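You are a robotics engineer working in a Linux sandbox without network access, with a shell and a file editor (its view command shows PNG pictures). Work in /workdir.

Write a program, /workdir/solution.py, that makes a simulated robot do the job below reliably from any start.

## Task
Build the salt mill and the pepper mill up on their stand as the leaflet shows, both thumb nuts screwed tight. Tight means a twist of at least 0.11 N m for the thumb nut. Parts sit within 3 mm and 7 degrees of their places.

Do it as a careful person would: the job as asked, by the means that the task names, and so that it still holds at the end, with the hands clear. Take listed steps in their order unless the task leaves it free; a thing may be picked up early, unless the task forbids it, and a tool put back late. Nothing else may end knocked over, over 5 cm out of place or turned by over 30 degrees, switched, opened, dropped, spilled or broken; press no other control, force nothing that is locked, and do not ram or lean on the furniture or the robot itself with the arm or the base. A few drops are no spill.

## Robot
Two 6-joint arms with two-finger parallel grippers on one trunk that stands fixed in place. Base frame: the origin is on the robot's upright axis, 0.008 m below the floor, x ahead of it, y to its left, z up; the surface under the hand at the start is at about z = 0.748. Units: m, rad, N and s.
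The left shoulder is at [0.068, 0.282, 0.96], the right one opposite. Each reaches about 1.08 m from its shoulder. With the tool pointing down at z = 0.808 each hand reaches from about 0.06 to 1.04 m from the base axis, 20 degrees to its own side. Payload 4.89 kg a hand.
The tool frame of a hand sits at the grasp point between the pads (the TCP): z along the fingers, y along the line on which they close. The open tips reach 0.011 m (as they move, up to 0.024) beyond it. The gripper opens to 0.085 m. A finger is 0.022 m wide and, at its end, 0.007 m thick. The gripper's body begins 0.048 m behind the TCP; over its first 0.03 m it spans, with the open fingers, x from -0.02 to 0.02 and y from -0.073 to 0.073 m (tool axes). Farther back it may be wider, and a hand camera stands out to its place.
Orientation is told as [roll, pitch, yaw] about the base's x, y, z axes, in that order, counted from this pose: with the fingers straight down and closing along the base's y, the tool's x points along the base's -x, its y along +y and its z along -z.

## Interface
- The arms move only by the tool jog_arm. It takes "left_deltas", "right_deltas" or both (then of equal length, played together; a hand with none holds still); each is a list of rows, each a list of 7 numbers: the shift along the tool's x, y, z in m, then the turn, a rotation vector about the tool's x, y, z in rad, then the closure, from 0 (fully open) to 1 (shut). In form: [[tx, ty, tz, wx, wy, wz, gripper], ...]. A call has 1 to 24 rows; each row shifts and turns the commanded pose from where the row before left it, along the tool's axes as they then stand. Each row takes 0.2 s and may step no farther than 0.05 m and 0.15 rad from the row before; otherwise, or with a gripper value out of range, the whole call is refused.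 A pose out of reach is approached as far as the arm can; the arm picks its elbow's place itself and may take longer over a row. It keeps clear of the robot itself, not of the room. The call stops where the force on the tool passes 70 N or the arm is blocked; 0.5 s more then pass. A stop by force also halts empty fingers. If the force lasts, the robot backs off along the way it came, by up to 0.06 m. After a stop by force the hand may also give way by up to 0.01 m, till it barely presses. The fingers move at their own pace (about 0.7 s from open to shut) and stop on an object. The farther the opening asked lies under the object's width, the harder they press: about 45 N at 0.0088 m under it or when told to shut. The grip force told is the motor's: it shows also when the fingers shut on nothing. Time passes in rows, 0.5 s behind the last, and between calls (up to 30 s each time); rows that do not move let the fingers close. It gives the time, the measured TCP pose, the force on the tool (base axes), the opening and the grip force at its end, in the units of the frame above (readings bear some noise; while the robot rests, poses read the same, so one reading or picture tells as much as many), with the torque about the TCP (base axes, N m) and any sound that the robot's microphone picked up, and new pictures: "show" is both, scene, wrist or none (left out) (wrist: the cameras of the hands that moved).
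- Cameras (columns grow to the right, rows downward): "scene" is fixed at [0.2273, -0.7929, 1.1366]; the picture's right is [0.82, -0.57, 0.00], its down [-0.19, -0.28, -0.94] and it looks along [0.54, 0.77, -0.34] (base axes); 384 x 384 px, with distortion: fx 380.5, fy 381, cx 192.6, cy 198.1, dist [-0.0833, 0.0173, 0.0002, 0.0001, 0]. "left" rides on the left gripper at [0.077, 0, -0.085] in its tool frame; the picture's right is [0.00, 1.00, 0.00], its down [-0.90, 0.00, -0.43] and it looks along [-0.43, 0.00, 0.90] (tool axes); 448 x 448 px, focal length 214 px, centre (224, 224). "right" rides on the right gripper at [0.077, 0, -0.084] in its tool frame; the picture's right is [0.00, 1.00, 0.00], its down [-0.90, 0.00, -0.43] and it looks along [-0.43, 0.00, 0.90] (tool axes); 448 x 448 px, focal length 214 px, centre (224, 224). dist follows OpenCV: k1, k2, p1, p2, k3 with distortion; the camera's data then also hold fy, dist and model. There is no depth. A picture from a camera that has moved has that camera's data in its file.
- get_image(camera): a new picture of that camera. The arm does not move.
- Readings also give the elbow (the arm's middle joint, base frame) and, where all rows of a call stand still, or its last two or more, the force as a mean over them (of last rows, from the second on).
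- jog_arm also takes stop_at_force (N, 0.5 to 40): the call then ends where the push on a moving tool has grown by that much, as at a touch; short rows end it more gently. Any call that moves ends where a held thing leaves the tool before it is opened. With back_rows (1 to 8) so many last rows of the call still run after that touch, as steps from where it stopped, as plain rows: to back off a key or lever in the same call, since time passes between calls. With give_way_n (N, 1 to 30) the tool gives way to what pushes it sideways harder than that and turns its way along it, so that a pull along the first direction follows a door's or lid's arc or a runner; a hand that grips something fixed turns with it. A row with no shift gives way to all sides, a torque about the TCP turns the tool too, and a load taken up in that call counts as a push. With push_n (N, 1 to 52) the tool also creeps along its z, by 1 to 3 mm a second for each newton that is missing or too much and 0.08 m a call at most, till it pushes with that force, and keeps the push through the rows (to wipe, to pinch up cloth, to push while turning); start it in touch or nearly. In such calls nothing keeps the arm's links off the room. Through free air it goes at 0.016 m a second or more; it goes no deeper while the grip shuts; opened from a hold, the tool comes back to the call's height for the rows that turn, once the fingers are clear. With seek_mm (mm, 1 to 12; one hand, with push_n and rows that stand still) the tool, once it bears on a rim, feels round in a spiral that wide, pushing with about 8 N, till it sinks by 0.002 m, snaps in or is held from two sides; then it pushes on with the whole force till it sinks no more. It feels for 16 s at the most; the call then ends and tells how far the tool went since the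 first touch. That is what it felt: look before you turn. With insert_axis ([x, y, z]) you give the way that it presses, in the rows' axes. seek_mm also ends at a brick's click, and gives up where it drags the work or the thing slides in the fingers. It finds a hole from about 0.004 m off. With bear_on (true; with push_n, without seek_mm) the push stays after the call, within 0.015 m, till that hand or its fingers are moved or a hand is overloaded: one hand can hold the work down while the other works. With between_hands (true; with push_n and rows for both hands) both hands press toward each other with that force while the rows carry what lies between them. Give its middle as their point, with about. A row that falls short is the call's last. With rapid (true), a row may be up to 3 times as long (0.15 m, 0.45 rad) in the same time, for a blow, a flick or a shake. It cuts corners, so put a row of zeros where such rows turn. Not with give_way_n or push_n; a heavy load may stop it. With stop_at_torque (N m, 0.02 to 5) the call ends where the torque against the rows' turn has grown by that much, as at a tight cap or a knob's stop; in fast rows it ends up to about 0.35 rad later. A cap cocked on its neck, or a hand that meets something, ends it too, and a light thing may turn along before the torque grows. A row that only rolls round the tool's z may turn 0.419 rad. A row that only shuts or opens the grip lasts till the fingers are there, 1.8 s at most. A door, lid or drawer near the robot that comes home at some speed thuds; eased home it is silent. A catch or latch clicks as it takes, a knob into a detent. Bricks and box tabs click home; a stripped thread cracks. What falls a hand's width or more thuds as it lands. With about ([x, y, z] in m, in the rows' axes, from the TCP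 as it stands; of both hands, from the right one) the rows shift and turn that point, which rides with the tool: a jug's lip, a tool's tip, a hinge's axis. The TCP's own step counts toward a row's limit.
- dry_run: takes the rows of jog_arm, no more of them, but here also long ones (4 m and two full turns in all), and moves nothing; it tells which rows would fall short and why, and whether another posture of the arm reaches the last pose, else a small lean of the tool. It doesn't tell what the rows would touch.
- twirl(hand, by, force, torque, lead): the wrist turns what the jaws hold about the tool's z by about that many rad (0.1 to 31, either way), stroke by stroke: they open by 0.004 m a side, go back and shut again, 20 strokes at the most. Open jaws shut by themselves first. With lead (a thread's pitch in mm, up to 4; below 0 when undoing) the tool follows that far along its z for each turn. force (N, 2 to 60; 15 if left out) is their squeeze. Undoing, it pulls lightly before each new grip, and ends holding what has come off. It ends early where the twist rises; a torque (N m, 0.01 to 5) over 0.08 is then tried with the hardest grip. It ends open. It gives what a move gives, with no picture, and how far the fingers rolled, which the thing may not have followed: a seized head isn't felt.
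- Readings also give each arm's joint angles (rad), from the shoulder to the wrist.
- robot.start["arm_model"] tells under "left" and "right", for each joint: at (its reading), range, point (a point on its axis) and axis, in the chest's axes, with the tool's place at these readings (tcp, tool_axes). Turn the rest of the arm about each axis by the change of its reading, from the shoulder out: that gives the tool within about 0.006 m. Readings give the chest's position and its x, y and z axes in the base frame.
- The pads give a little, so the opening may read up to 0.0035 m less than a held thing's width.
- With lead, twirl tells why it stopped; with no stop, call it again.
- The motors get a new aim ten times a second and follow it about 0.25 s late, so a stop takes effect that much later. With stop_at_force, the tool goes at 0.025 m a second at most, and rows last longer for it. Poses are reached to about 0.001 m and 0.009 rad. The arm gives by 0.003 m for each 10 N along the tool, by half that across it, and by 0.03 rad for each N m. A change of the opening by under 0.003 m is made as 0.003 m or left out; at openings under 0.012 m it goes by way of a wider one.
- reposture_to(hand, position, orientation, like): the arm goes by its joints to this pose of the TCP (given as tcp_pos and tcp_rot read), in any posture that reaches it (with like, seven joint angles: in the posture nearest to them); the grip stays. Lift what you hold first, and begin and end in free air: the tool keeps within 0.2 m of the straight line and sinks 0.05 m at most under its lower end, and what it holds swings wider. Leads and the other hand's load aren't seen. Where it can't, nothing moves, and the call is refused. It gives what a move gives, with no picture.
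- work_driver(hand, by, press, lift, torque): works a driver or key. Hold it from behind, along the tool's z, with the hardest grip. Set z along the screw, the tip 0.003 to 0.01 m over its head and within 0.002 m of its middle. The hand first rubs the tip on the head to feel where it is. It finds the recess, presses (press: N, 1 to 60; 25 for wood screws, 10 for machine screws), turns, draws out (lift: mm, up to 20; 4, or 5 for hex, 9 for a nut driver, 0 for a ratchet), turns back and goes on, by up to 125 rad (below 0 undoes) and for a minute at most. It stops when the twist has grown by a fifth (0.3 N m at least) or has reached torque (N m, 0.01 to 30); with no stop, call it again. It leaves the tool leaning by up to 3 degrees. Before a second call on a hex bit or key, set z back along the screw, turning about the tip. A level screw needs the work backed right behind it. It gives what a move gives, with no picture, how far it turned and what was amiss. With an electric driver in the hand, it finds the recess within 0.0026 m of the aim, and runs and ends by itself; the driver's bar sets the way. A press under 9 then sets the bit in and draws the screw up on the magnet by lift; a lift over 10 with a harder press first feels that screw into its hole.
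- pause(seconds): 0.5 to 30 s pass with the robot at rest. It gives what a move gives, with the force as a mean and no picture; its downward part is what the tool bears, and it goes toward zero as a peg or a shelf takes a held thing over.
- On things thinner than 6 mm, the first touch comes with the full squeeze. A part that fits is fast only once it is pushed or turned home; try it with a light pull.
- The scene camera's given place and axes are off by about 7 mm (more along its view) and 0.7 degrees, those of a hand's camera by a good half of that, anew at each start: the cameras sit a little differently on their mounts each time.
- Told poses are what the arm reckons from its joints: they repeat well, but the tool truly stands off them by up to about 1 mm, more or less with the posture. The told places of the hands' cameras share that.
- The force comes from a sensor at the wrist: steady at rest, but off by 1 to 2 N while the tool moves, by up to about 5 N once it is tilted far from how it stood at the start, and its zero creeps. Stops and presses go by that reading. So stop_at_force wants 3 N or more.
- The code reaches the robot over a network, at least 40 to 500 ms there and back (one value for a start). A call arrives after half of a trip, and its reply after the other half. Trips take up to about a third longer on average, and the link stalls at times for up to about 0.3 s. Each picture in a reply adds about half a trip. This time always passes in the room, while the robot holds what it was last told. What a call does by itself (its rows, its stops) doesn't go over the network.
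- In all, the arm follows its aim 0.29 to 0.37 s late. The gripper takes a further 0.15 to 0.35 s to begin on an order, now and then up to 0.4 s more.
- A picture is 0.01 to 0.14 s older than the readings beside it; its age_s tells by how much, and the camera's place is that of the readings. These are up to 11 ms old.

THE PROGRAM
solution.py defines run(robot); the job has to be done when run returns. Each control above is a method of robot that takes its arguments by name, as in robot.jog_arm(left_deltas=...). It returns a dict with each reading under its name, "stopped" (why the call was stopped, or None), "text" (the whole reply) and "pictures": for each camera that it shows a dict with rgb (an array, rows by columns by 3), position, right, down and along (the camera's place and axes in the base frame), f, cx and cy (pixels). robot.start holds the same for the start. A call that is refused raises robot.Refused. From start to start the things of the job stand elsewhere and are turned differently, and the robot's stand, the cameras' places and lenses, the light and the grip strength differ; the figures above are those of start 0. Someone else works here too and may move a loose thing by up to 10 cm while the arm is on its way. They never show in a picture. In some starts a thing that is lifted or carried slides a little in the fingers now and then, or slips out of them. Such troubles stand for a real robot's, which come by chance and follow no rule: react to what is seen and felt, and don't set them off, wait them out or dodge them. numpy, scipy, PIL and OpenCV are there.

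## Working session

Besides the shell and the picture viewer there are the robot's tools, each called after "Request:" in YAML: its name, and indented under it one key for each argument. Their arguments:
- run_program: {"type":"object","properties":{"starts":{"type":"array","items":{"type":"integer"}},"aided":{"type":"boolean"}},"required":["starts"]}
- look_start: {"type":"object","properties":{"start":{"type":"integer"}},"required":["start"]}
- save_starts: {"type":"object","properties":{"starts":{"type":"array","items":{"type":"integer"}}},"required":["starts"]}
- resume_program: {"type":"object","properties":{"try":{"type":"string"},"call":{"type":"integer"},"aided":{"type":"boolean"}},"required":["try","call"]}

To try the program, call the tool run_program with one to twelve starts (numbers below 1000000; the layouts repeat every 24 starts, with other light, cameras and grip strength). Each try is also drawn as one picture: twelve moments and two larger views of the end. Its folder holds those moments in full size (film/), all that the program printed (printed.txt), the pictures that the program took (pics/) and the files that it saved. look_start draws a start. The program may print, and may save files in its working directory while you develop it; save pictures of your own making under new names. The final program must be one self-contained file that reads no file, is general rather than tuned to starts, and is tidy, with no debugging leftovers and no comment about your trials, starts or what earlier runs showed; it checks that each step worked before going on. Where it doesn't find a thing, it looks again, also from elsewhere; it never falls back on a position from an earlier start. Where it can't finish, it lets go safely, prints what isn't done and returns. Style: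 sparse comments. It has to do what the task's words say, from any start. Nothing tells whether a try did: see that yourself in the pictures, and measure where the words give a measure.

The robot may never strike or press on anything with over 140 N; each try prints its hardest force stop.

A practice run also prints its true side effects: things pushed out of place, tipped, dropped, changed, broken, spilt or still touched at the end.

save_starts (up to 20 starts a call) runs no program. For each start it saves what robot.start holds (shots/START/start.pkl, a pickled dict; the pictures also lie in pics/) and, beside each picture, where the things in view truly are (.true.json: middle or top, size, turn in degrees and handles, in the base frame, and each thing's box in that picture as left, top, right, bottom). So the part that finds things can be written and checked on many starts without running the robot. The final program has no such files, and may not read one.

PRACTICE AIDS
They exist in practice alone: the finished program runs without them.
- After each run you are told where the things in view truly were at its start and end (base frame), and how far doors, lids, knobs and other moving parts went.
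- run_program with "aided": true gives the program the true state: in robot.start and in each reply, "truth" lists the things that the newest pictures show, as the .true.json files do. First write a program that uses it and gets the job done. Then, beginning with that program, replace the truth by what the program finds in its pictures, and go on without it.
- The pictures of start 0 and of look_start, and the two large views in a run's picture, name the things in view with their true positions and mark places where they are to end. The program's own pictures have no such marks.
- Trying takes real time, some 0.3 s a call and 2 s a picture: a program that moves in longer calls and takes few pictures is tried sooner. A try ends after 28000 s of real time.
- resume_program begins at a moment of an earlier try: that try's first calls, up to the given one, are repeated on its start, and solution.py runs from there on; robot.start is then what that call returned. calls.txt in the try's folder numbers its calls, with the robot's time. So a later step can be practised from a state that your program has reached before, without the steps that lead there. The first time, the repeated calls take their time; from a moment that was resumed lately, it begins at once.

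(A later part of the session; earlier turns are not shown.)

Request:
run_program:
  starts: [25,27,29,32,34,35,37,39,40,42,43,45]
  aided: true

```text
start 25: the program ran to its end; ended at 1112 s after 441 calls; force stops 0; side effects: none; picture: runs/017_start25/film.png
truly, at the start (base frame, m): slate mill stand middle [0.608, 0.017, 0.755], turned -92.0 degrees; white burr shaft middle [0.752, 0.271, 0.823], turned -92.0 degrees; white burr ring middle [0.621, -0.229, 0.764], turned -93.0 degrees; coil spring middle [0.53, 0.358, 0.753], turned 76.0 degrees; red bush middle [0.621, 0.195, 0.759], turned 23.0 degrees; pale mill body middle [0.503, 0.279, 0.786], turned -4.0 degrees; black shaft guide middle [0.838, 0.291, 0.749], turned 110.0 degrees; pale mill head middle [0.49, -0.182, 0.766], turned 64.0 degrees; grey burr shaft middle [0.705, -0.235, 0.823], turned -93.0 degrees; grey burr ring middle [0.679, 0.264, 0.764], turned 147.0 degrees; coil spring middle [0.691, -0.103, 0.747], turned -6.0 degrees; red bush middle [0.734, -0.117, 0.747], turned 81.0 degrees; dark mill body middle [0.697, -0.356, 0.797], turned 162.0 degrees; black shaft guide middle [0.555, -0.233, 0.761], turned 79.0 degrees; dark mill head middle [0.718, 0.186, 0.771], turned 57.0 degrees; thumb nut middle [0.783, 0.199, 0.763], turned 64.0 degrees
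truly, at the end (base frame, m): slate mill stand middle [0.608, 0.017, 0.755], turned -92.0 degrees; pale mill body middle [0.609, 0.068, 0.808], turned -17.0 degrees; pale mill head middle [0.61, 0.068, 0.87], turned 79.0 degrees; dark mill body middle [0.605, -0.034, 0.808], turned -165.0 degrees; dark mill head middle [0.605, -0.035, 0.87], turned 60.0 degrees; thumb nut middle [0.606, -0.035, 0.896], turned -117.0 degrees; thumb nut middle [0.61, 0.068, 0.896], turned -132.0 degrees; right mill board middle [0.625, -0.241, 0.752], turned -93.0 degrees
1112 Both mills are built and their nuts are tight.

start 27: the program ran to its end; ended at 1262 s after 512 calls; force stops 0; side effects: none; picture: runs/017_start27/film.png
truly, at the start (base frame, m): slate mill stand middle [0.759, -0.02, 0.753], turned -82.0 degrees; white burr shaft middle [0.776, 0.27, 0.822], turned -79.0 degrees; white burr ring middle [0.764, -0.244, 0.761], turned 69.0 degrees; coil spring middle [0.606, 0.22, 0.762], turned -125.0 degrees; red bush middle [0.848, 0.105, 0.745], turned -162.0 degrees; pale mill body middle [0.897, 0.311, 0.764], turned 108.0 degrees; black shaft guide middle [0.688, 0.407, 0.747], turned -117.0 degrees; pale mill head middle [0.688, -0.367, 0.763], turned 86.0 degrees; grey burr shaft middle [0.886, -0.233, 0.822], turned -76.0 degrees; grey burr ring middle [0.674, 0.276, 0.761], turned -4.0 degrees; coil spring middle [0.91, -0.101, 0.75], turned 53.0 degrees; red bush middle [0.877, 0.038, 0.745], turned 155.0 degrees; dark mill body middle [0.97, -0.286, 0.784], turned -87.0 degrees; black shaft guide middle [0.887, -0.378, 0.753], turned 97.0 degrees; dark mill head middle [0.617, 0.007, 0.757], turned 171.0 degrees; thumb nut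 middle [0.551, 0.26, 0.75], turned -80.0 degrees
truly, at the end (base frame, m): slate mill stand middle [0.759, -0.02, 0.753], turned -82.0 degrees; pale mill body middle [0.751, 0.032, 0.807], turned -14.0 degrees; pale mill head middle [0.752, 0.033, 0.87], turned 129.0 degrees; dark mill body middle [0.767, -0.072, 0.807], turned -70.0 degrees; dark mill head middle [0.767, -0.073, 0.87], turned 158.0 degrees; thumb nut middle [0.766, -0.072, 0.897], turned -64.0 degrees; thumb nut middle [0.751, 0.032, 0.897], turned -159.0 degrees
1020 pepper nut: the nut is not where it was seen
1262 Both mills are built and their nuts are tight.

start 29: the simulator could not run this start; take another

start 32: the program ran to its end; ended at 2227 s after 1130 calls; force stops 0; side effects: none; picture: runs/017_start32/film.png
truly, at the start (base frame, m): slate mill stand middle [0.688, -0.033, 0.764], turned -87.0 degrees; white burr shaft middle [0.733, 0.211, 0.837], turned -84.0 degrees; white burr ring middle [0.724, -0.288, 0.773], turned -83.0 degrees; coil spring middle [0.769, 0.091, 0.762], turned 149.0 degrees; red bush middle [0.591, 0.15, 0.769], turned -138.0 degrees; pale mill body middle [0.742, 0.43, 0.775], turned -168.0 degrees; black shaft guide middle [0.471, 0.271, 0.758], turned 63.0 degrees; pale mill head middle [0.618, -0.239, 0.781], turned -65.0 degrees; grey burr shaft middle [0.804, -0.278, 0.837], turned -83.0 degrees; grey burr ring middle [0.649, 0.155, 0.773], turned -94.0 degrees; coil spring middle [0.516, -0.042, 0.762], turned -163.0 degrees; red bush middle [0.481, -0.002, 0.756], turned 167.0 degrees; dark mill body middle [0.883, -0.355, 0.797], turned -13.0 degrees; black shaft guide middle [0.619, -0.354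, 0.771], turned 156.0 degrees; dark mill head middle [0.564, 0.294, 0.781], turned -17.0 degrees; thumb nut middle [0.808, 0.129, 0.762], turned -76.0 degrees
truly, at the end (base frame, m): slate mill stand middle [0.688, -0.033, 0.764], turned -87.0 degrees; white burr shaft middle [0.685, 0.021, 0.845], turned -87.0 degrees; white burr ring middle [0.686, 0.021, 0.781], turned -60.0 degrees; coil spring middle [0.686, 0.021, 0.803], turned 57.0 degrees; red bush middle [0.591, 0.15, 0.769], turned -138.0 degrees; pale mill body middle [0.742, 0.43, 0.775], turned -168.0 degrees; black shaft guide middle [0.471, 0.271, 0.758], turned 63.0 degrees; pale mill head middle [0.618, -0.239, 0.781], turned -65.0 degrees; grey burr shaft middle [0.691, -0.089, 0.845], turned -87.0 degrees; grey burr ring middle [0.691, -0.089, 0.781], turned -108.0 degrees; coil spring middle [0.528, -0.113, 0.762], turned -163.0 degrees; red bush middle [0.481, -0.002, 0.756], turned 167.0 degrees; dark mill body middle [0.883, -0.355, 0.797], turned -13.0 degrees; black shaft guide middle [0.619, -0.354, 0.771], turned 156.0 degrees; dark mill head middle [0.564, 0.294, 0.781], turned -17.0 degrees; thumb nut middle [0.759, -0.195, 0.773], turned 68.0 degrees
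207 salt ring: the ring slipped out of the fingers
406 salt spring: the spring did not go on
516 salt spring: the spring is not on the mill
647 salt spring: a spring was not found
781 salt spring: a spring was not found
929 salt spring: a spring was not found
1085 salt spring: a spring was not found
1213 salt spring: a spring was not found
1354 salt spring: a spring was not found
1499 salt spring: a spring was not found
1633 salt spring: a spring was not found
1772 salt spring: a spring was not found
1912 salt spring: a spring was not found
2058 salt spring: a spring was not found
2220 salt spring: a spring was not found
2220 Stopped: the spring of the salt mill could not be fitted
2227 Not done: salt spring, pepper spring, salt bush, pepper bush, salt body, pepper body, salt guide, pepper guide, salt head, pepper head, salt nut, pepper nut

start 34: the program ran to its end; ended at 3878 s after 2017 calls; force stops 0; side effects: none; picture: runs/017_start34/film.png
truly, at the start (base frame, m): slate mill stand middle [0.689, -0.034, 0.751], turned -76.0 degrees; white burr shaft middle [0.78, 0.205, 0.824], turned -97.0 degrees; white burr ring middle [0.617, -0.275, 0.76], turned -97.0 degrees; coil spring middle [0.812, 0.011, 0.748], turned 158.0 degrees; red bush middle [0.637, 0.344, 0.755], turned -63.0 degrees; pale mill body middle [0.698, 0.436, 0.762], turned -97.0 degrees; black shaft guide middle [0.879, 0.295, 0.744], turned -134.0 degrees; pale mill head middle [0.572, -0.361, 0.768], turned 51.0 degrees; grey burr shaft middle [0.706, -0.288, 0.824], turned -97.0 degrees; grey burr ring middle [0.647, 0.249, 0.76], turned -87.0 degrees; coil spring middle [0.78, -0.204, 0.748], turned -42.0 degrees; red bush middle [0.569, 0.023, 0.742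], turned 99.0 degrees; dark mill body middle [0.501, -0.243, 0.796], turned 153.0 degrees; black shaft guide middle [0.505, -0.024, 0.744], turned 0.0 degrees; dark mill head middle [0.559, 0.348, 0.762], turned 74.0 degrees; thumb nut middle [0.8, 0.05, 0.749], turned -81.0 degrees
truly, at the end (base frame, m): slate mill stand middle [0.689, -0.034, 0.751], turned -76.0 degrees; white burr shaft middle [0.675, 0.02, 0.831], turned -76.0 degrees; white burr ring middle [0.676, 0.019, 0.767], turned -80.0 degrees; coil spring middle [0.676, 0.019, 0.79], turned 117.0 degrees; red bush middle [0.637, 0.344, 0.755], turned -63.0 degrees; pale mill body middle [0.698, 0.436, 0.762], turned -97.0 degrees; black shaft guide middle [0.879, 0.295, 0.744], turned -134.0 degrees; pale mill head middle [0.572, -0.361, 0.768], turned 51.0 degrees; grey burr shaft middle [0.703, -0.088, 0.831], turned -76.0 degrees; grey burr ring middle [0.703, -0.087, 0.767], turned -117.0 degrees; coil spring middle [0.78, -0.204, 0.748], turned -42.0 degrees; red bush middle [0.569, 0.023, 0.742], turned 99.0 degrees; dark mill body middle [0.501, -0.243, 0.796], turned 153.0 degrees; black shaft guide middle [0.505, -0.024, 0.744], turned 0.0 degrees; dark mill head middle [0.559, 0.348, 0.762], turned 74.0 degrees; thumb nut middle [0.8, 0.048, 0.749], turned -75.0 degrees
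359 salt spring: the spring did not go on
598 salt spring: a spring was not found
810 salt spring: a spring was not found
973 salt spring: a spring was not found
1173 salt spring: a spring was not found
1361 salt spring: the spring is not where it was seen
1462 salt spring: the spring did not go on
1683 pepper spring: the spring is not where it was seen
1896 pepper spring: a spring was not found
2108 pepper spring: the spring is not where it was seen
2240 pepper spring: the fingers closed to 24 mm, which is not the width of the spring
2445 pepper spring: a spring was not found
2670 pepper spring: a spring was not found
2874 pepper spring: the spring is not where it was seen
2997 pepper spring: the spring is not where it was seen
3022 pepper spring: the spring is not where it was seen
3223 pepper spring: a spring was not found
3423 pepper spring: a spring was not found
3464 pepper spring: the spring is not where it was seen
3687 pepper spring: a spring was not found
3870 pepper spring: a spring was not found
3870 Stopped: the spring of the pepper mill could not be fitted
3878 Not done: pepper spring, salt bush, pepper bush, salt body, pepper body, salt guide, pepper guide, salt head, pepper head, salt nut, pepper nut

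start 35: the program ran to its end; ended at 2147 s after 1120 calls; force stops 0; side effects: none; picture: runs/017_start35/film.png
truly, at the start (base frame, m): slate mill stand middle [0.705, -0.056, 0.756], turned -108.0 degrees; white burr shaft middle [0.855, 0.155, 0.826], turned -102.0 degrees; white burr ring middle [0.66, -0.284, 0.765], turned -102.0 degrees; coil spring middle [0.797, 0.112, 0.766], turned 16.0 degrees; red bush middle [0.906, 0.106, 0.748], turned 84.0 degrees; pale mill body middle [0.985, 0.188, 0.766], turned 73.0 degrees; black shaft guide middle [0.682, 0.33, 0.757], turned -49.0 degrees; pale mill head middle [0.602, -0.227, 0.772], turned 91.0 degrees; grey burr shaft middle [0.746, -0.304, 0.826], turned -102.0 degrees; grey burr ring middle [0.813, 0.232, 0.765], turned -9.0 degrees; coil spring middle [0.844, -0.07, 0.753], turned -146.0 degrees; red bush middle [0.619, -0.446, 0.748], turned 102.0 degrees; dark mill body middle [0.467, -0.236, 0.766], turned -108.0 degrees; black shaft guide middle [0.717, -0.404, 0.762], turned 44.0 degrees; dark mill head middle [0.922, 0.304, 0.76], turned 72.0 degrees; thumb nut middle [0.599, 0.006, 0.751], turned -170.0 degrees
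truly, at the end (base frame, m): slate mill stand middle [0.705, -0.056, 0.756], turned -108.0 degrees; white burr shaft middle [0.721, -0.005, 0.833], turned -109.0 degrees; white burr ring middle [0.722, -0.005, 0.772], turned -42.0 degrees; pale mill body middle [0.985, 0.188, 0.766], turned 73.0 degrees; black shaft guide middle [0.682, 0.33, 0.757], turned -49.0 degrees; pale mill head middle [0.602, -0.227, 0.772], turned 91.0 degrees; grey burr shaft middle [0.688, -0.107, 0.833], turned -108.0 degrees; grey burr ring middle [0.689, -0.107, 0.772], turned -24.0 degrees; red bush middle [0.619, -0.446, 0.748], turned 102.0 degrees; dark mill body middle [0.467, -0.236, 0.766], turned -108.0 degrees; black shaft guide middle [0.717, -0.404, 0.762], turned 44.0 degrees; thumb nut middle [0.599, 0.006, 0.751], turned -170.0 degrees; thumb nut middle [0.823, -0.411, 0.751], turned 14.0 degrees
320 salt spring: the spring is not on the mill
474 salt spring: a spring was not found
632 salt spring: a spring was not found
767 salt spring: a spring was not found
881 salt spring: a spring was not found
1008 salt spring: a spring was not found
1137 salt spring: a spring was not found
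1281 salt spring: a spring was not found
1429 salt spring: a spring was not found
1569 salt spring: a spring was not found
1706 salt spring: a spring was not found
1851 salt spring: a spring was not found
1990 salt spring: a spring was not found
2140 salt spring: a spring was not found
2140 Stopped: the spring of the salt mill could not be fitted
2147 Not done: salt spring, pepper spring, salt bush, pepper bush, salt body, pepper body, salt guide, pepper guide, salt head, pepper head, salt nut, pepper nut

start 37: the program ran to its end; ended at 1222 s after 571 calls; force stops 1, the hardest at 70 N; side effects: none; picture: runs/017_start37/film.png
truly, at the start (base frame, m): slate mill stand middle [0.648, 0.226, 0.762], turned -85.0 degrees; white burr shaft middle [0.675, 0.526, 0.831], turned -76.0 degrees; white burr ring middle [0.72, 0.036, 0.771], turned -90.0 degrees; coil spring middle [0.757, 0.574, 0.76], turned -159.0 degrees; red bush middle [0.475, 0.175, 0.754], turned -101.0 degrees; pale mill body middle [0.615, 0.607, 0.805], turned 47.0 degrees; black shaft guide middle [0.443, 0.526, 0.756], turned 37.0 degrees; pale mill head middle [0.794, 0.14, 0.773], turned 53.0 degrees; grey burr shaft middle [0.786, 0.018, 0.831], turned -79.0 degrees; grey burr ring middle [0.592, 0.504, 0.771], turned -76.0 degrees; coil spring middle [0.558, -0.045, 0.76], turned -114.0 degrees; red bush middle [0.782, 0.37, 0.754], turned -37.0 degrees; dark mill body middle [0.874, -0.136, 0.773], turned -137.0 degrees; black shaft guide middle [0.753, -0.065, 0.768], turned -36.0 degrees; dark mill head middle [0.513, 0.255, 0.766], turned -32.0 degrees; thumb nut middle [0.702, 0.425, 0.77], turned 88.0 degrees
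truly, at the end (base frame, m): slate mill stand middle [0.648, 0.226, 0.762], turned -85.0 degrees; pale mill body middle [0.644, 0.278, 0.816], turned 16.0 degrees; pale mill head middle [0.645, 0.278, 0.879], turned 120.0 degrees; dark mill body middle [0.652, 0.174, 0.816], turned 150.0 degrees; dark mill head middle [0.653, 0.173, 0.879], turned -33.0 degrees; thumb nut middle [0.653, 0.174, 0.906], turned -176.0 degrees; thumb nut middle [0.644, 0.279, 0.906], turned -132.0 degrees; left mill board middle [0.594, 0.517, 0.759], turned -76.0 degrees
147 salt shaft: stopped in row 2 (left hand): the force on the tool passed its limit at 70 N (the readings are from after the stop); the commanded pose is now the measured one
641 pepper body: the body slipped out of the fingers
1222 Both mills are built and their nuts are tight.

start 39: the program ran to its end; ended at 2064 s after 1101 calls; force stops 0; side effects: none; picture: runs/017_start39/film.png
truly, at the start (base frame, m): slate mill stand middle [0.673, 0.102, 0.743], turned -147.0 degrees; white burr shaft middle [0.704, 0.327, 0.808], turned -91.0 degrees; white burr ring middle [0.662, -0.128, 0.751], turned -86.0 degrees; coil spring middle [0.74, 0.404, 0.752], turned -20.0 degrees; red bush middle [0.554, 0.242, 0.747], turned -67.0 degrees; pale mill body middle [0.524, 0.428, 0.783], turned 106.0 degrees; black shaft guide middle [0.792, 0.369, 0.737], turned 163.0 degrees; pale mill head middle [0.652, -0.061, 0.758], turned 111.0 degrees; grey burr shaft middle [0.742, -0.124, 0.808], turned -86.0 degrees; grey burr ring middle [0.58, 0.318, 0.751], turned -95.0 degrees; coil spring middle [0.607, -0.159, 0.752], turned -54.0 degrees; red bush middle [0.651, -0.279, 0.735],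 turned 173.0 degrees; dark mill body middle [0.828, -0.256, 0.753], turned 61.0 degrees; black shaft guide middle [0.57, -0.053, 0.748], turned -131.0 degrees; dark mill head middle [0.619, 0.529, 0.747], turned 113.0 degrees; thumb nut middle [0.669, 0.2, 0.739], turned -142.0 degrees
truly, at the end (base frame, m): slate mill stand middle [0.673, 0.102, 0.743], turned -147.0 degrees; white burr shaft middle [0.714, 0.13, 0.814], turned -146.0 degrees; white burr ring middle [0.714, 0.13, 0.757], turned -71.0 degrees; red bush middle [0.554, 0.242, 0.747], turned -67.0 degrees; pale mill body middle [0.524, 0.428, 0.783], turned 107.0 degrees; black shaft guide middle [0.792, 0.369, 0.737], turned 163.0 degrees; pale mill head middle [0.652, -0.061, 0.758], turned 111.0 degrees; grey burr shaft middle [0.632, 0.075, 0.814], turned -57.0 degrees; grey burr ring middle [0.631, 0.075, 0.757], turned -20.0 degrees; coil spring middle [0.714, 0.13, 0.777], turned 65.0 degrees; red bush middle [0.651, -0.279, 0.735], turned 173.0 degrees; dark mill body middle [0.828, -0.256, 0.753], turned 61.0 degrees; black shaft guide middle [0.57, -0.053, 0.748], turned -131.0 degrees; dark mill head middle [0.619, 0.529, 0.747], turned 113.0 degrees; thumb nut middle [0.669, 0.2, 0.739], turned -142.0 degrees; thumb nut middle [0.523, -0.154, 0.739], turned -144.0 degrees
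303 salt spring: the spring is not on the mill
418 salt spring: a spring was not found
564 salt spring: a spring was not found
702 salt spring: a spring was not found
818 salt spring: a spring was not found
955 salt spring: a spring was not found
1082 salt spring: a spring was not found
1212 salt spring: a spring was not found
1353 salt spring: a spring was not found
1481 salt spring: a spring was not found
1622 salt spring: a spring was not found
1760 salt spring: a spring was not found
1896 salt spring: a spring was not found
2058 salt spring: a spring was not found
2058 Stopped: the spring of the salt mill could not be fitted
2064 Not done: salt spring, pepper spring, salt bush, pepper bush, salt body, pepper body, salt guide, pepper guide, salt head, pepper head, salt nut, pepper nut

start 40: the program ran to its end; ended at 1454 s after 538 calls; force stops 0; side effects: none; picture: runs/017_start40/film.png
truly, at the start (base frame, m): slate mill stand middle [0.729, -0.006, 0.759], turned 74.0 degrees; white burr shaft middle [0.85, 0.214, 0.822], turned -103.0 degrees; white burr ring middle [0.655, -0.225, 0.767], turned -12.0 degrees; coil spring middle [0.582, 0.013, 0.756], turned -1.0 degrees; red bush middle [0.712, 0.127, 0.751], turned -94.0 degrees; pale mill body middle [0.834, 0.019, 0.768], turned -167.0 degrees; black shaft guide middle [0.951, 0.271, 0.753], turned -23.0 degrees; pale mill head middle [0.638, -0.402, 0.762], turned -23.0 degrees; grey burr shaft middle [0.726, -0.287, 0.822], turned -114.0 degrees; grey burr ring middle [0.773, 0.229, 0.767], turned -103.0 degrees; coil spring middle [0.517, -0.262, 0.751], turned 69.0 degrees; red bush middle [0.798, -0.067, 0.751], turned 121.0 degrees; dark mill body middle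 [0.776, -0.399, 0.768], turned 65.0 degrees; black shaft guide middle [0.533, -0.217, 0.753], turned 6.0 degrees; dark mill head middle [0.65, 0.364, 0.762], turned -7.0 degrees; thumb nut middle [0.662, 0.276, 0.755], turned 23.0 degrees
truly, at the end (base frame, m): slate mill stand middle [0.729, -0.006, 0.759], turned 74.0 degrees; pale mill body middle [0.716, -0.052, 0.808], turned -103.0 degrees; pale mill head middle [0.717, -0.052, 0.866], turned 9.0 degrees; dark mill body middle [0.743, 0.041, 0.808], turned 31.0 degrees; dark mill head middle [0.743, 0.04, 0.866], turned -53.0 degrees; thumb nut middle [0.742, 0.04, 0.89], turned -51.0 degrees; thumb nut middle [0.716, -0.052, 0.89], turned 37.0 degrees
1454 Both mills are built and their nuts are tight.

start 42: the program ran to its end; ended at 2191 s after 1142 calls; force stops 0; side effects: none; picture: runs/017_start42/film.png
truly, at the start (base frame, m): slate mill stand middle [0.695, -0.071, 0.758], turned -166.0 degrees; white burr shaft middle [0.746, 0.219, 0.825], turned -81.0 degrees; white burr ring middle [0.726, -0.28, 0.766], turned -154.0 degrees; coil spring middle [0.79, 0.262, 0.75], turned -78.0 degrees; red bush middle [0.504, -0.072, 0.75], turned 180.0 degrees; pale mill body middle [0.829, 0.275, 0.787], turned 111.0 degrees; black shaft guide middle [0.716, 0.384, 0.752], turned 9.0 degrees; pale mill head middle [0.602, -0.374, 0.761], turned 129.0 degrees; grey burr shaft middle [0.816, -0.256, 0.825], turned -81.0 degrees; grey burr ring middle [0.664, 0.203, 0.766], turned -81.0 degrees; coil spring middle [0.778, 0.073, 0.755], turned 176.0 degrees; red bush middle [0.498, -0.287, 0.75], turned -35.0 degrees; dark mill body middle [0.932, -0.345, 0.769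], turned -107.0 degrees; black shaft guide middle [0.67, -0.201, 0.763], turned -99.0 degrees; dark mill head middle [0.518, 0.309, 0.768], turned 56.0 degrees; thumb nut middle [0.608, 0.056, 0.753], turned -175.0 degrees
truly, at the end (base frame, m): slate mill stand middle [0.695, -0.071, 0.758], turned -166.0 degrees; white burr shaft middle [0.745, -0.059, 0.832], turned -76.0 degrees; white burr ring middle [0.745, -0.058, 0.773], turned -155.0 degrees; coil spring middle [0.79, 0.262, 0.75], turned -78.0 degrees; red bush middle [0.504, -0.072, 0.75], turned 180.0 degrees; pale mill body middle [0.829, 0.275, 0.787], turned 111.0 degrees; black shaft guide middle [0.716, 0.384, 0.752], turned 9.0 degrees; pale mill head middle [0.602, -0.374, 0.761], turned 129.0 degrees; grey burr shaft middle [0.646, -0.083, 0.832], turned -76.0 degrees; grey burr ring middle [0.646, -0.082, 0.773], turned -95.0 degrees; coil spring middle [0.744, -0.058, 0.793], turned 167.0 degrees; red bush middle [0.498, -0.287, 0.75], turned -35.0 degrees; dark mill body middle [0.932, -0.345, 0.769], turned -108.0 degrees; black shaft guide middle [0.67, -0.201, 0.763], turned -99.0 degrees; dark mill head middle [0.518, 0.309, 0.768], turned 56.0 degrees; thumb nut middle [0.608, 0.056, 0.753], turned -175.0 degrees
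448 salt spring: the spring is not where it was seen
495 salt spring: the spring is not on the mill
642 salt spring: a spring was not found
811 salt spring: a spring was not found
963 salt spring: a spring was not found
1121 salt spring: a spring was not found
1244 salt spring: a spring was not found
1390 salt spring: a spring was not found
1522 salt spring: a spring was not found
1677 salt spring: a spring was not found
1815 salt spring: a spring was not found
1932 salt spring: a spring was not found
2051 salt spring: a spring was not found
2181 salt spring: a spring was not found
2181 Stopped: the spring of the salt mill could not be fitted
2191 Not done: salt spring, pepper spring, salt bush, pepper bush, salt body, pepper body, salt guide, pepper guide, salt head, pepper head, salt nut, pepper nut

start 43: the program ran to its end; ended at 1872 s after 1075 calls; force stops 0; side effects: mill pepper spring is still touched; picture: runs/017_start43/film.png
truly, at the start (base frame, m): slate mill stand middle [0.768, -0.06, 0.752], turned -94.0 degrees; white burr shaft middle [0.856, 0.185, 0.825], turned -99.0 degrees; white burr ring middle [0.709, -0.277, 0.761], turned 6.0 degrees; coil spring middle [0.672, 0.217, 0.762], turned 174.0 degrees; red bush middle [0.667, 0.104, 0.756], turned 74.0 degrees; pale mill body middle [0.869, 0.305, 0.797], turned -102.0 degrees; black shaft guide middle [0.802, 0.108, 0.758], turned -138.0 degrees; pale mill head middle [0.728, -0.469, 0.756], turned 109.0 degrees; grey burr shaft middle [0.834, -0.305, 0.825], turned -94.0 degrees; grey burr ring middle [0.769, 0.221, 0.761], turned 97.0 degrees; coil spring middle [0.897, -0.237, 0.743], turned 87.0 degrees; red bush middle [0.802, -0.458, 0.746], turned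 174.0 degrees; dark mill body middle [0.803, -0.248, 0.797], turned 85.0 degrees; black shaft guide middle [0.601, -0.355, 0.748], turned 68.0 degrees; dark mill head middle [0.651, 0.003, 0.756], turned -80.0 degrees; thumb nut middle [0.768, 0.279, 0.76], turned 67.0 degrees
truly, at the end (base frame, m): slate mill stand middle [0.768, -0.06, 0.752], turned -94.0 degrees; white burr shaft middle [0.772, -0.005, 0.832], turned -94.0 degrees; white burr ring middle [0.772, -0.004, 0.768], turned -52.0 degrees; coil spring middle [0.773, -0.004, 0.791], turned 50.0 degrees; red bush middle [0.667, 0.104, 0.756], turned 74.0 degrees; pale mill body middle [0.869, 0.305, 0.797], turned -102.0 degrees; black shaft guide middle [0.802, 0.108, 0.758], turned -138.0 degrees; pale mill head middle [0.728, -0.469, 0.756], turned 109.0 degrees; grey burr shaft middle [0.764, -0.115, 0.832], turned -95.0 degrees; grey burr ring middle [0.764, -0.115, 0.768], turned 65.0 degrees; coil spring middle [0.326, -0.38, 1.032], turned 85.0 degrees; red bush middle [0.802, -0.458, 0.746], turned 174.0 degrees; dark mill body middle [0.803, -0.248, 0.797], turned 85.0 degrees; black shaft guide middle [0.601, -0.355, 0.748], turned 68.0 degrees; dark mill head middle [0.651, 0.003, 0.756], turned -80.0 degrees; thumb nut middle [0.768, 0.279, 0.76], turned 67.0 degrees
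322 salt spring: the spring is not where it was seen
402 salt spring: the spring is not on the mill
673 salt spring: the spring did not go on
802 salt spring: the spring did not go on
945 salt spring: the spring did not go on
1068 salt spring: the spring did not go on
1194 salt spring: the spring did not go on
1328 salt spring: the spring did not go on
1470 salt spring: the spring did not go on
1611 salt spring: the spring did not go on
1738 salt spring: the spring did not go on
1868 salt spring: the spring did not go on
1868 Stopped: the spring of the salt mill could not be fitted
1872 Not done: salt spring, pepper spring, salt bush, pepper bush, salt body, pepper body, salt guide, pepper guide, salt head, pepper head, salt nut, pepper nut

start 45: the program ran to its end; ended at 2237 s after 1038 calls; force stops 0; side effects: none; picture: runs/017_start45/film.png
truly, at the start (base frame, m): slate mill stand middle [0.684, 0.077, 0.749], turned -88.0 degrees; white burr shaft middle [0.757, 0.336, 0.816], turned -89.0 degrees; white burr ring middle [0.69, -0.132, 0.757], turned 172.0 degrees; coil spring middle [0.806, 0.325, 0.746], turned 93.0 degrees; red bush middle [0.792, 0.472, 0.744], turned -1.0 degrees; pale mill body middle [0.864, 0.395, 0.759], turned 90.0 degrees; black shaft guide middle [0.534, 0.398, 0.743], turned 176.0 degrees; pale mill head middle [0.618, -0.206, 0.764], turned 159.0 degrees; grey burr shaft middle [0.76, -0.167, 0.816], turned -90.0 degrees; grey burr ring middle [0.666, 0.359, 0.757], turned 13.0 degrees; coil spring middle [0.774, 0.212, 0.746], turned 14.0 degrees; red bush middle [0.552, 0.129, 0.741], turned 29.0 degrees; dark mill body middle [0.793, 0.015, 0.779], turned 122.0 degrees; black shaft guide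 middle [0.52, 0.066, 0.743], turned 37.0 degrees; dark mill head middle [0.695, 0.242, 0.764], turned -178.0 degrees; thumb nut middle [0.837, 0.456, 0.745], turned 39.0 degrees
truly, at the end (base frame, m): slate mill stand middle [0.684, 0.077, 0.749], turned -88.0 degrees; white burr shaft middle [0.682, 0.128, 0.823], turned -88.0 degrees; white burr ring middle [0.683, 0.128, 0.764], turned -172.0 degrees; coil spring middle [0.806, 0.325, 0.746], turned 93.0 degrees; red bush middle [0.792, 0.472, 0.744], turned -1.0 degrees; pale mill body middle [0.864, 0.395, 0.759], turned 90.0 degrees; black shaft guide middle [0.534, 0.398, 0.743], turned 176.0 degrees; pale mill head middle [0.618, -0.206, 0.764], turned 159.0 degrees; grey burr shaft middle [0.686, 0.026, 0.823], turned -88.0 degrees; grey burr ring middle [0.686, 0.026, 0.764], turned 119.0 degrees; coil spring middle [0.683, 0.129, 0.785], turned 14.0 degrees; red bush middle [0.552, 0.129, 0.741], turned 29.0 degrees; dark mill body middle [0.793, 0.015, 0.779], turned 122.0 degrees; black shaft guide middle [0.52, 0.066, 0.743], turned 37.0 degrees; dark mill head middle [0.695, 0.242, 0.764], turned -178.0 degrees; thumb nut middle [0.837, 0.456, 0.745], turned 39.0 degrees
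332 salt spring: the spring is not on the mill
489 salt spring: a spring was not found
634 salt spring: a spring was not found
771 salt spring: a spring was not found
906 salt spring: a spring was not found
1034 salt spring: a spring was not found
1215 salt spring: a spring was not found
1354 salt spring: a spring was not found
1509 salt spring: a spring was not found
1656 salt spring: a spring was not found
1794 salt spring: a spring was not found
1948 salt spring: a spring was not found
2096 salt spring: a spring was not found
2230 salt spring: a spring was not found
2230 Stopped: the spring of the salt mill could not be fitted
2237 Not done: salt spring, pepper spring, salt bush, pepper bush, salt body, pepper body, salt guide, pepper guide, salt head, pepper head, salt nut, pepper nut
```

```bash
cd /workdir && ls && wc -l src/*.py dev/*.py && ls runs | tail -15 && cat dev/mk.sh
```

```text
data
dev
m.png
m2.png
m3.png
mont.py
pics
rect.py
runs
shots
solution.py
src
start0
tr.py
    83 src/a_geom.py
   186 src/b_view.py
   285 src/c_room.py
   292 src/d_parts.py
    97 src/e_world.py
   205 src/f_arm.py
   139 src/g_plan.py
   450 src/h_job.py
     5 dev/a_search.py
    15 dev/a_search2.py
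    35 dev/base0.py
    49 dev/cal0.py
    17 dev/closeups.py
    42 dev/collect1.py
    33 dev/common.py
    25 dev/e1.py
     8 dev/ed.py
    27 dev/fit_fingers.py
    30 dev/fit_prof.py
    79 dev/harness.py
    11 dev/load.py
    15 dev/m1.py
    11 dev/m2.py
    16 dev/m3.py
    28 dev/mech.py
    20 dev/mini.py
    41 dev/mock.py
     3 dev/q.py
    36 dev/rec.py
     1 dev/st22.py
    19 dev/t_cal.py
    18 dev/t_close.py
    33 dev/t_room.py
    38 dev/t_search.py
    10 dev/v3.py
  2402 total
016_start21
016_start3
016_start5
016_start8
017_start25
017_start27
017_start32
017_start34
017_start35
017_start37
017_start39
017_start40
017_start42
017_start43
017_start45
#!/bin/bash
cat src/*.py "$@" > solution.py; python3 -c "import solution"
```

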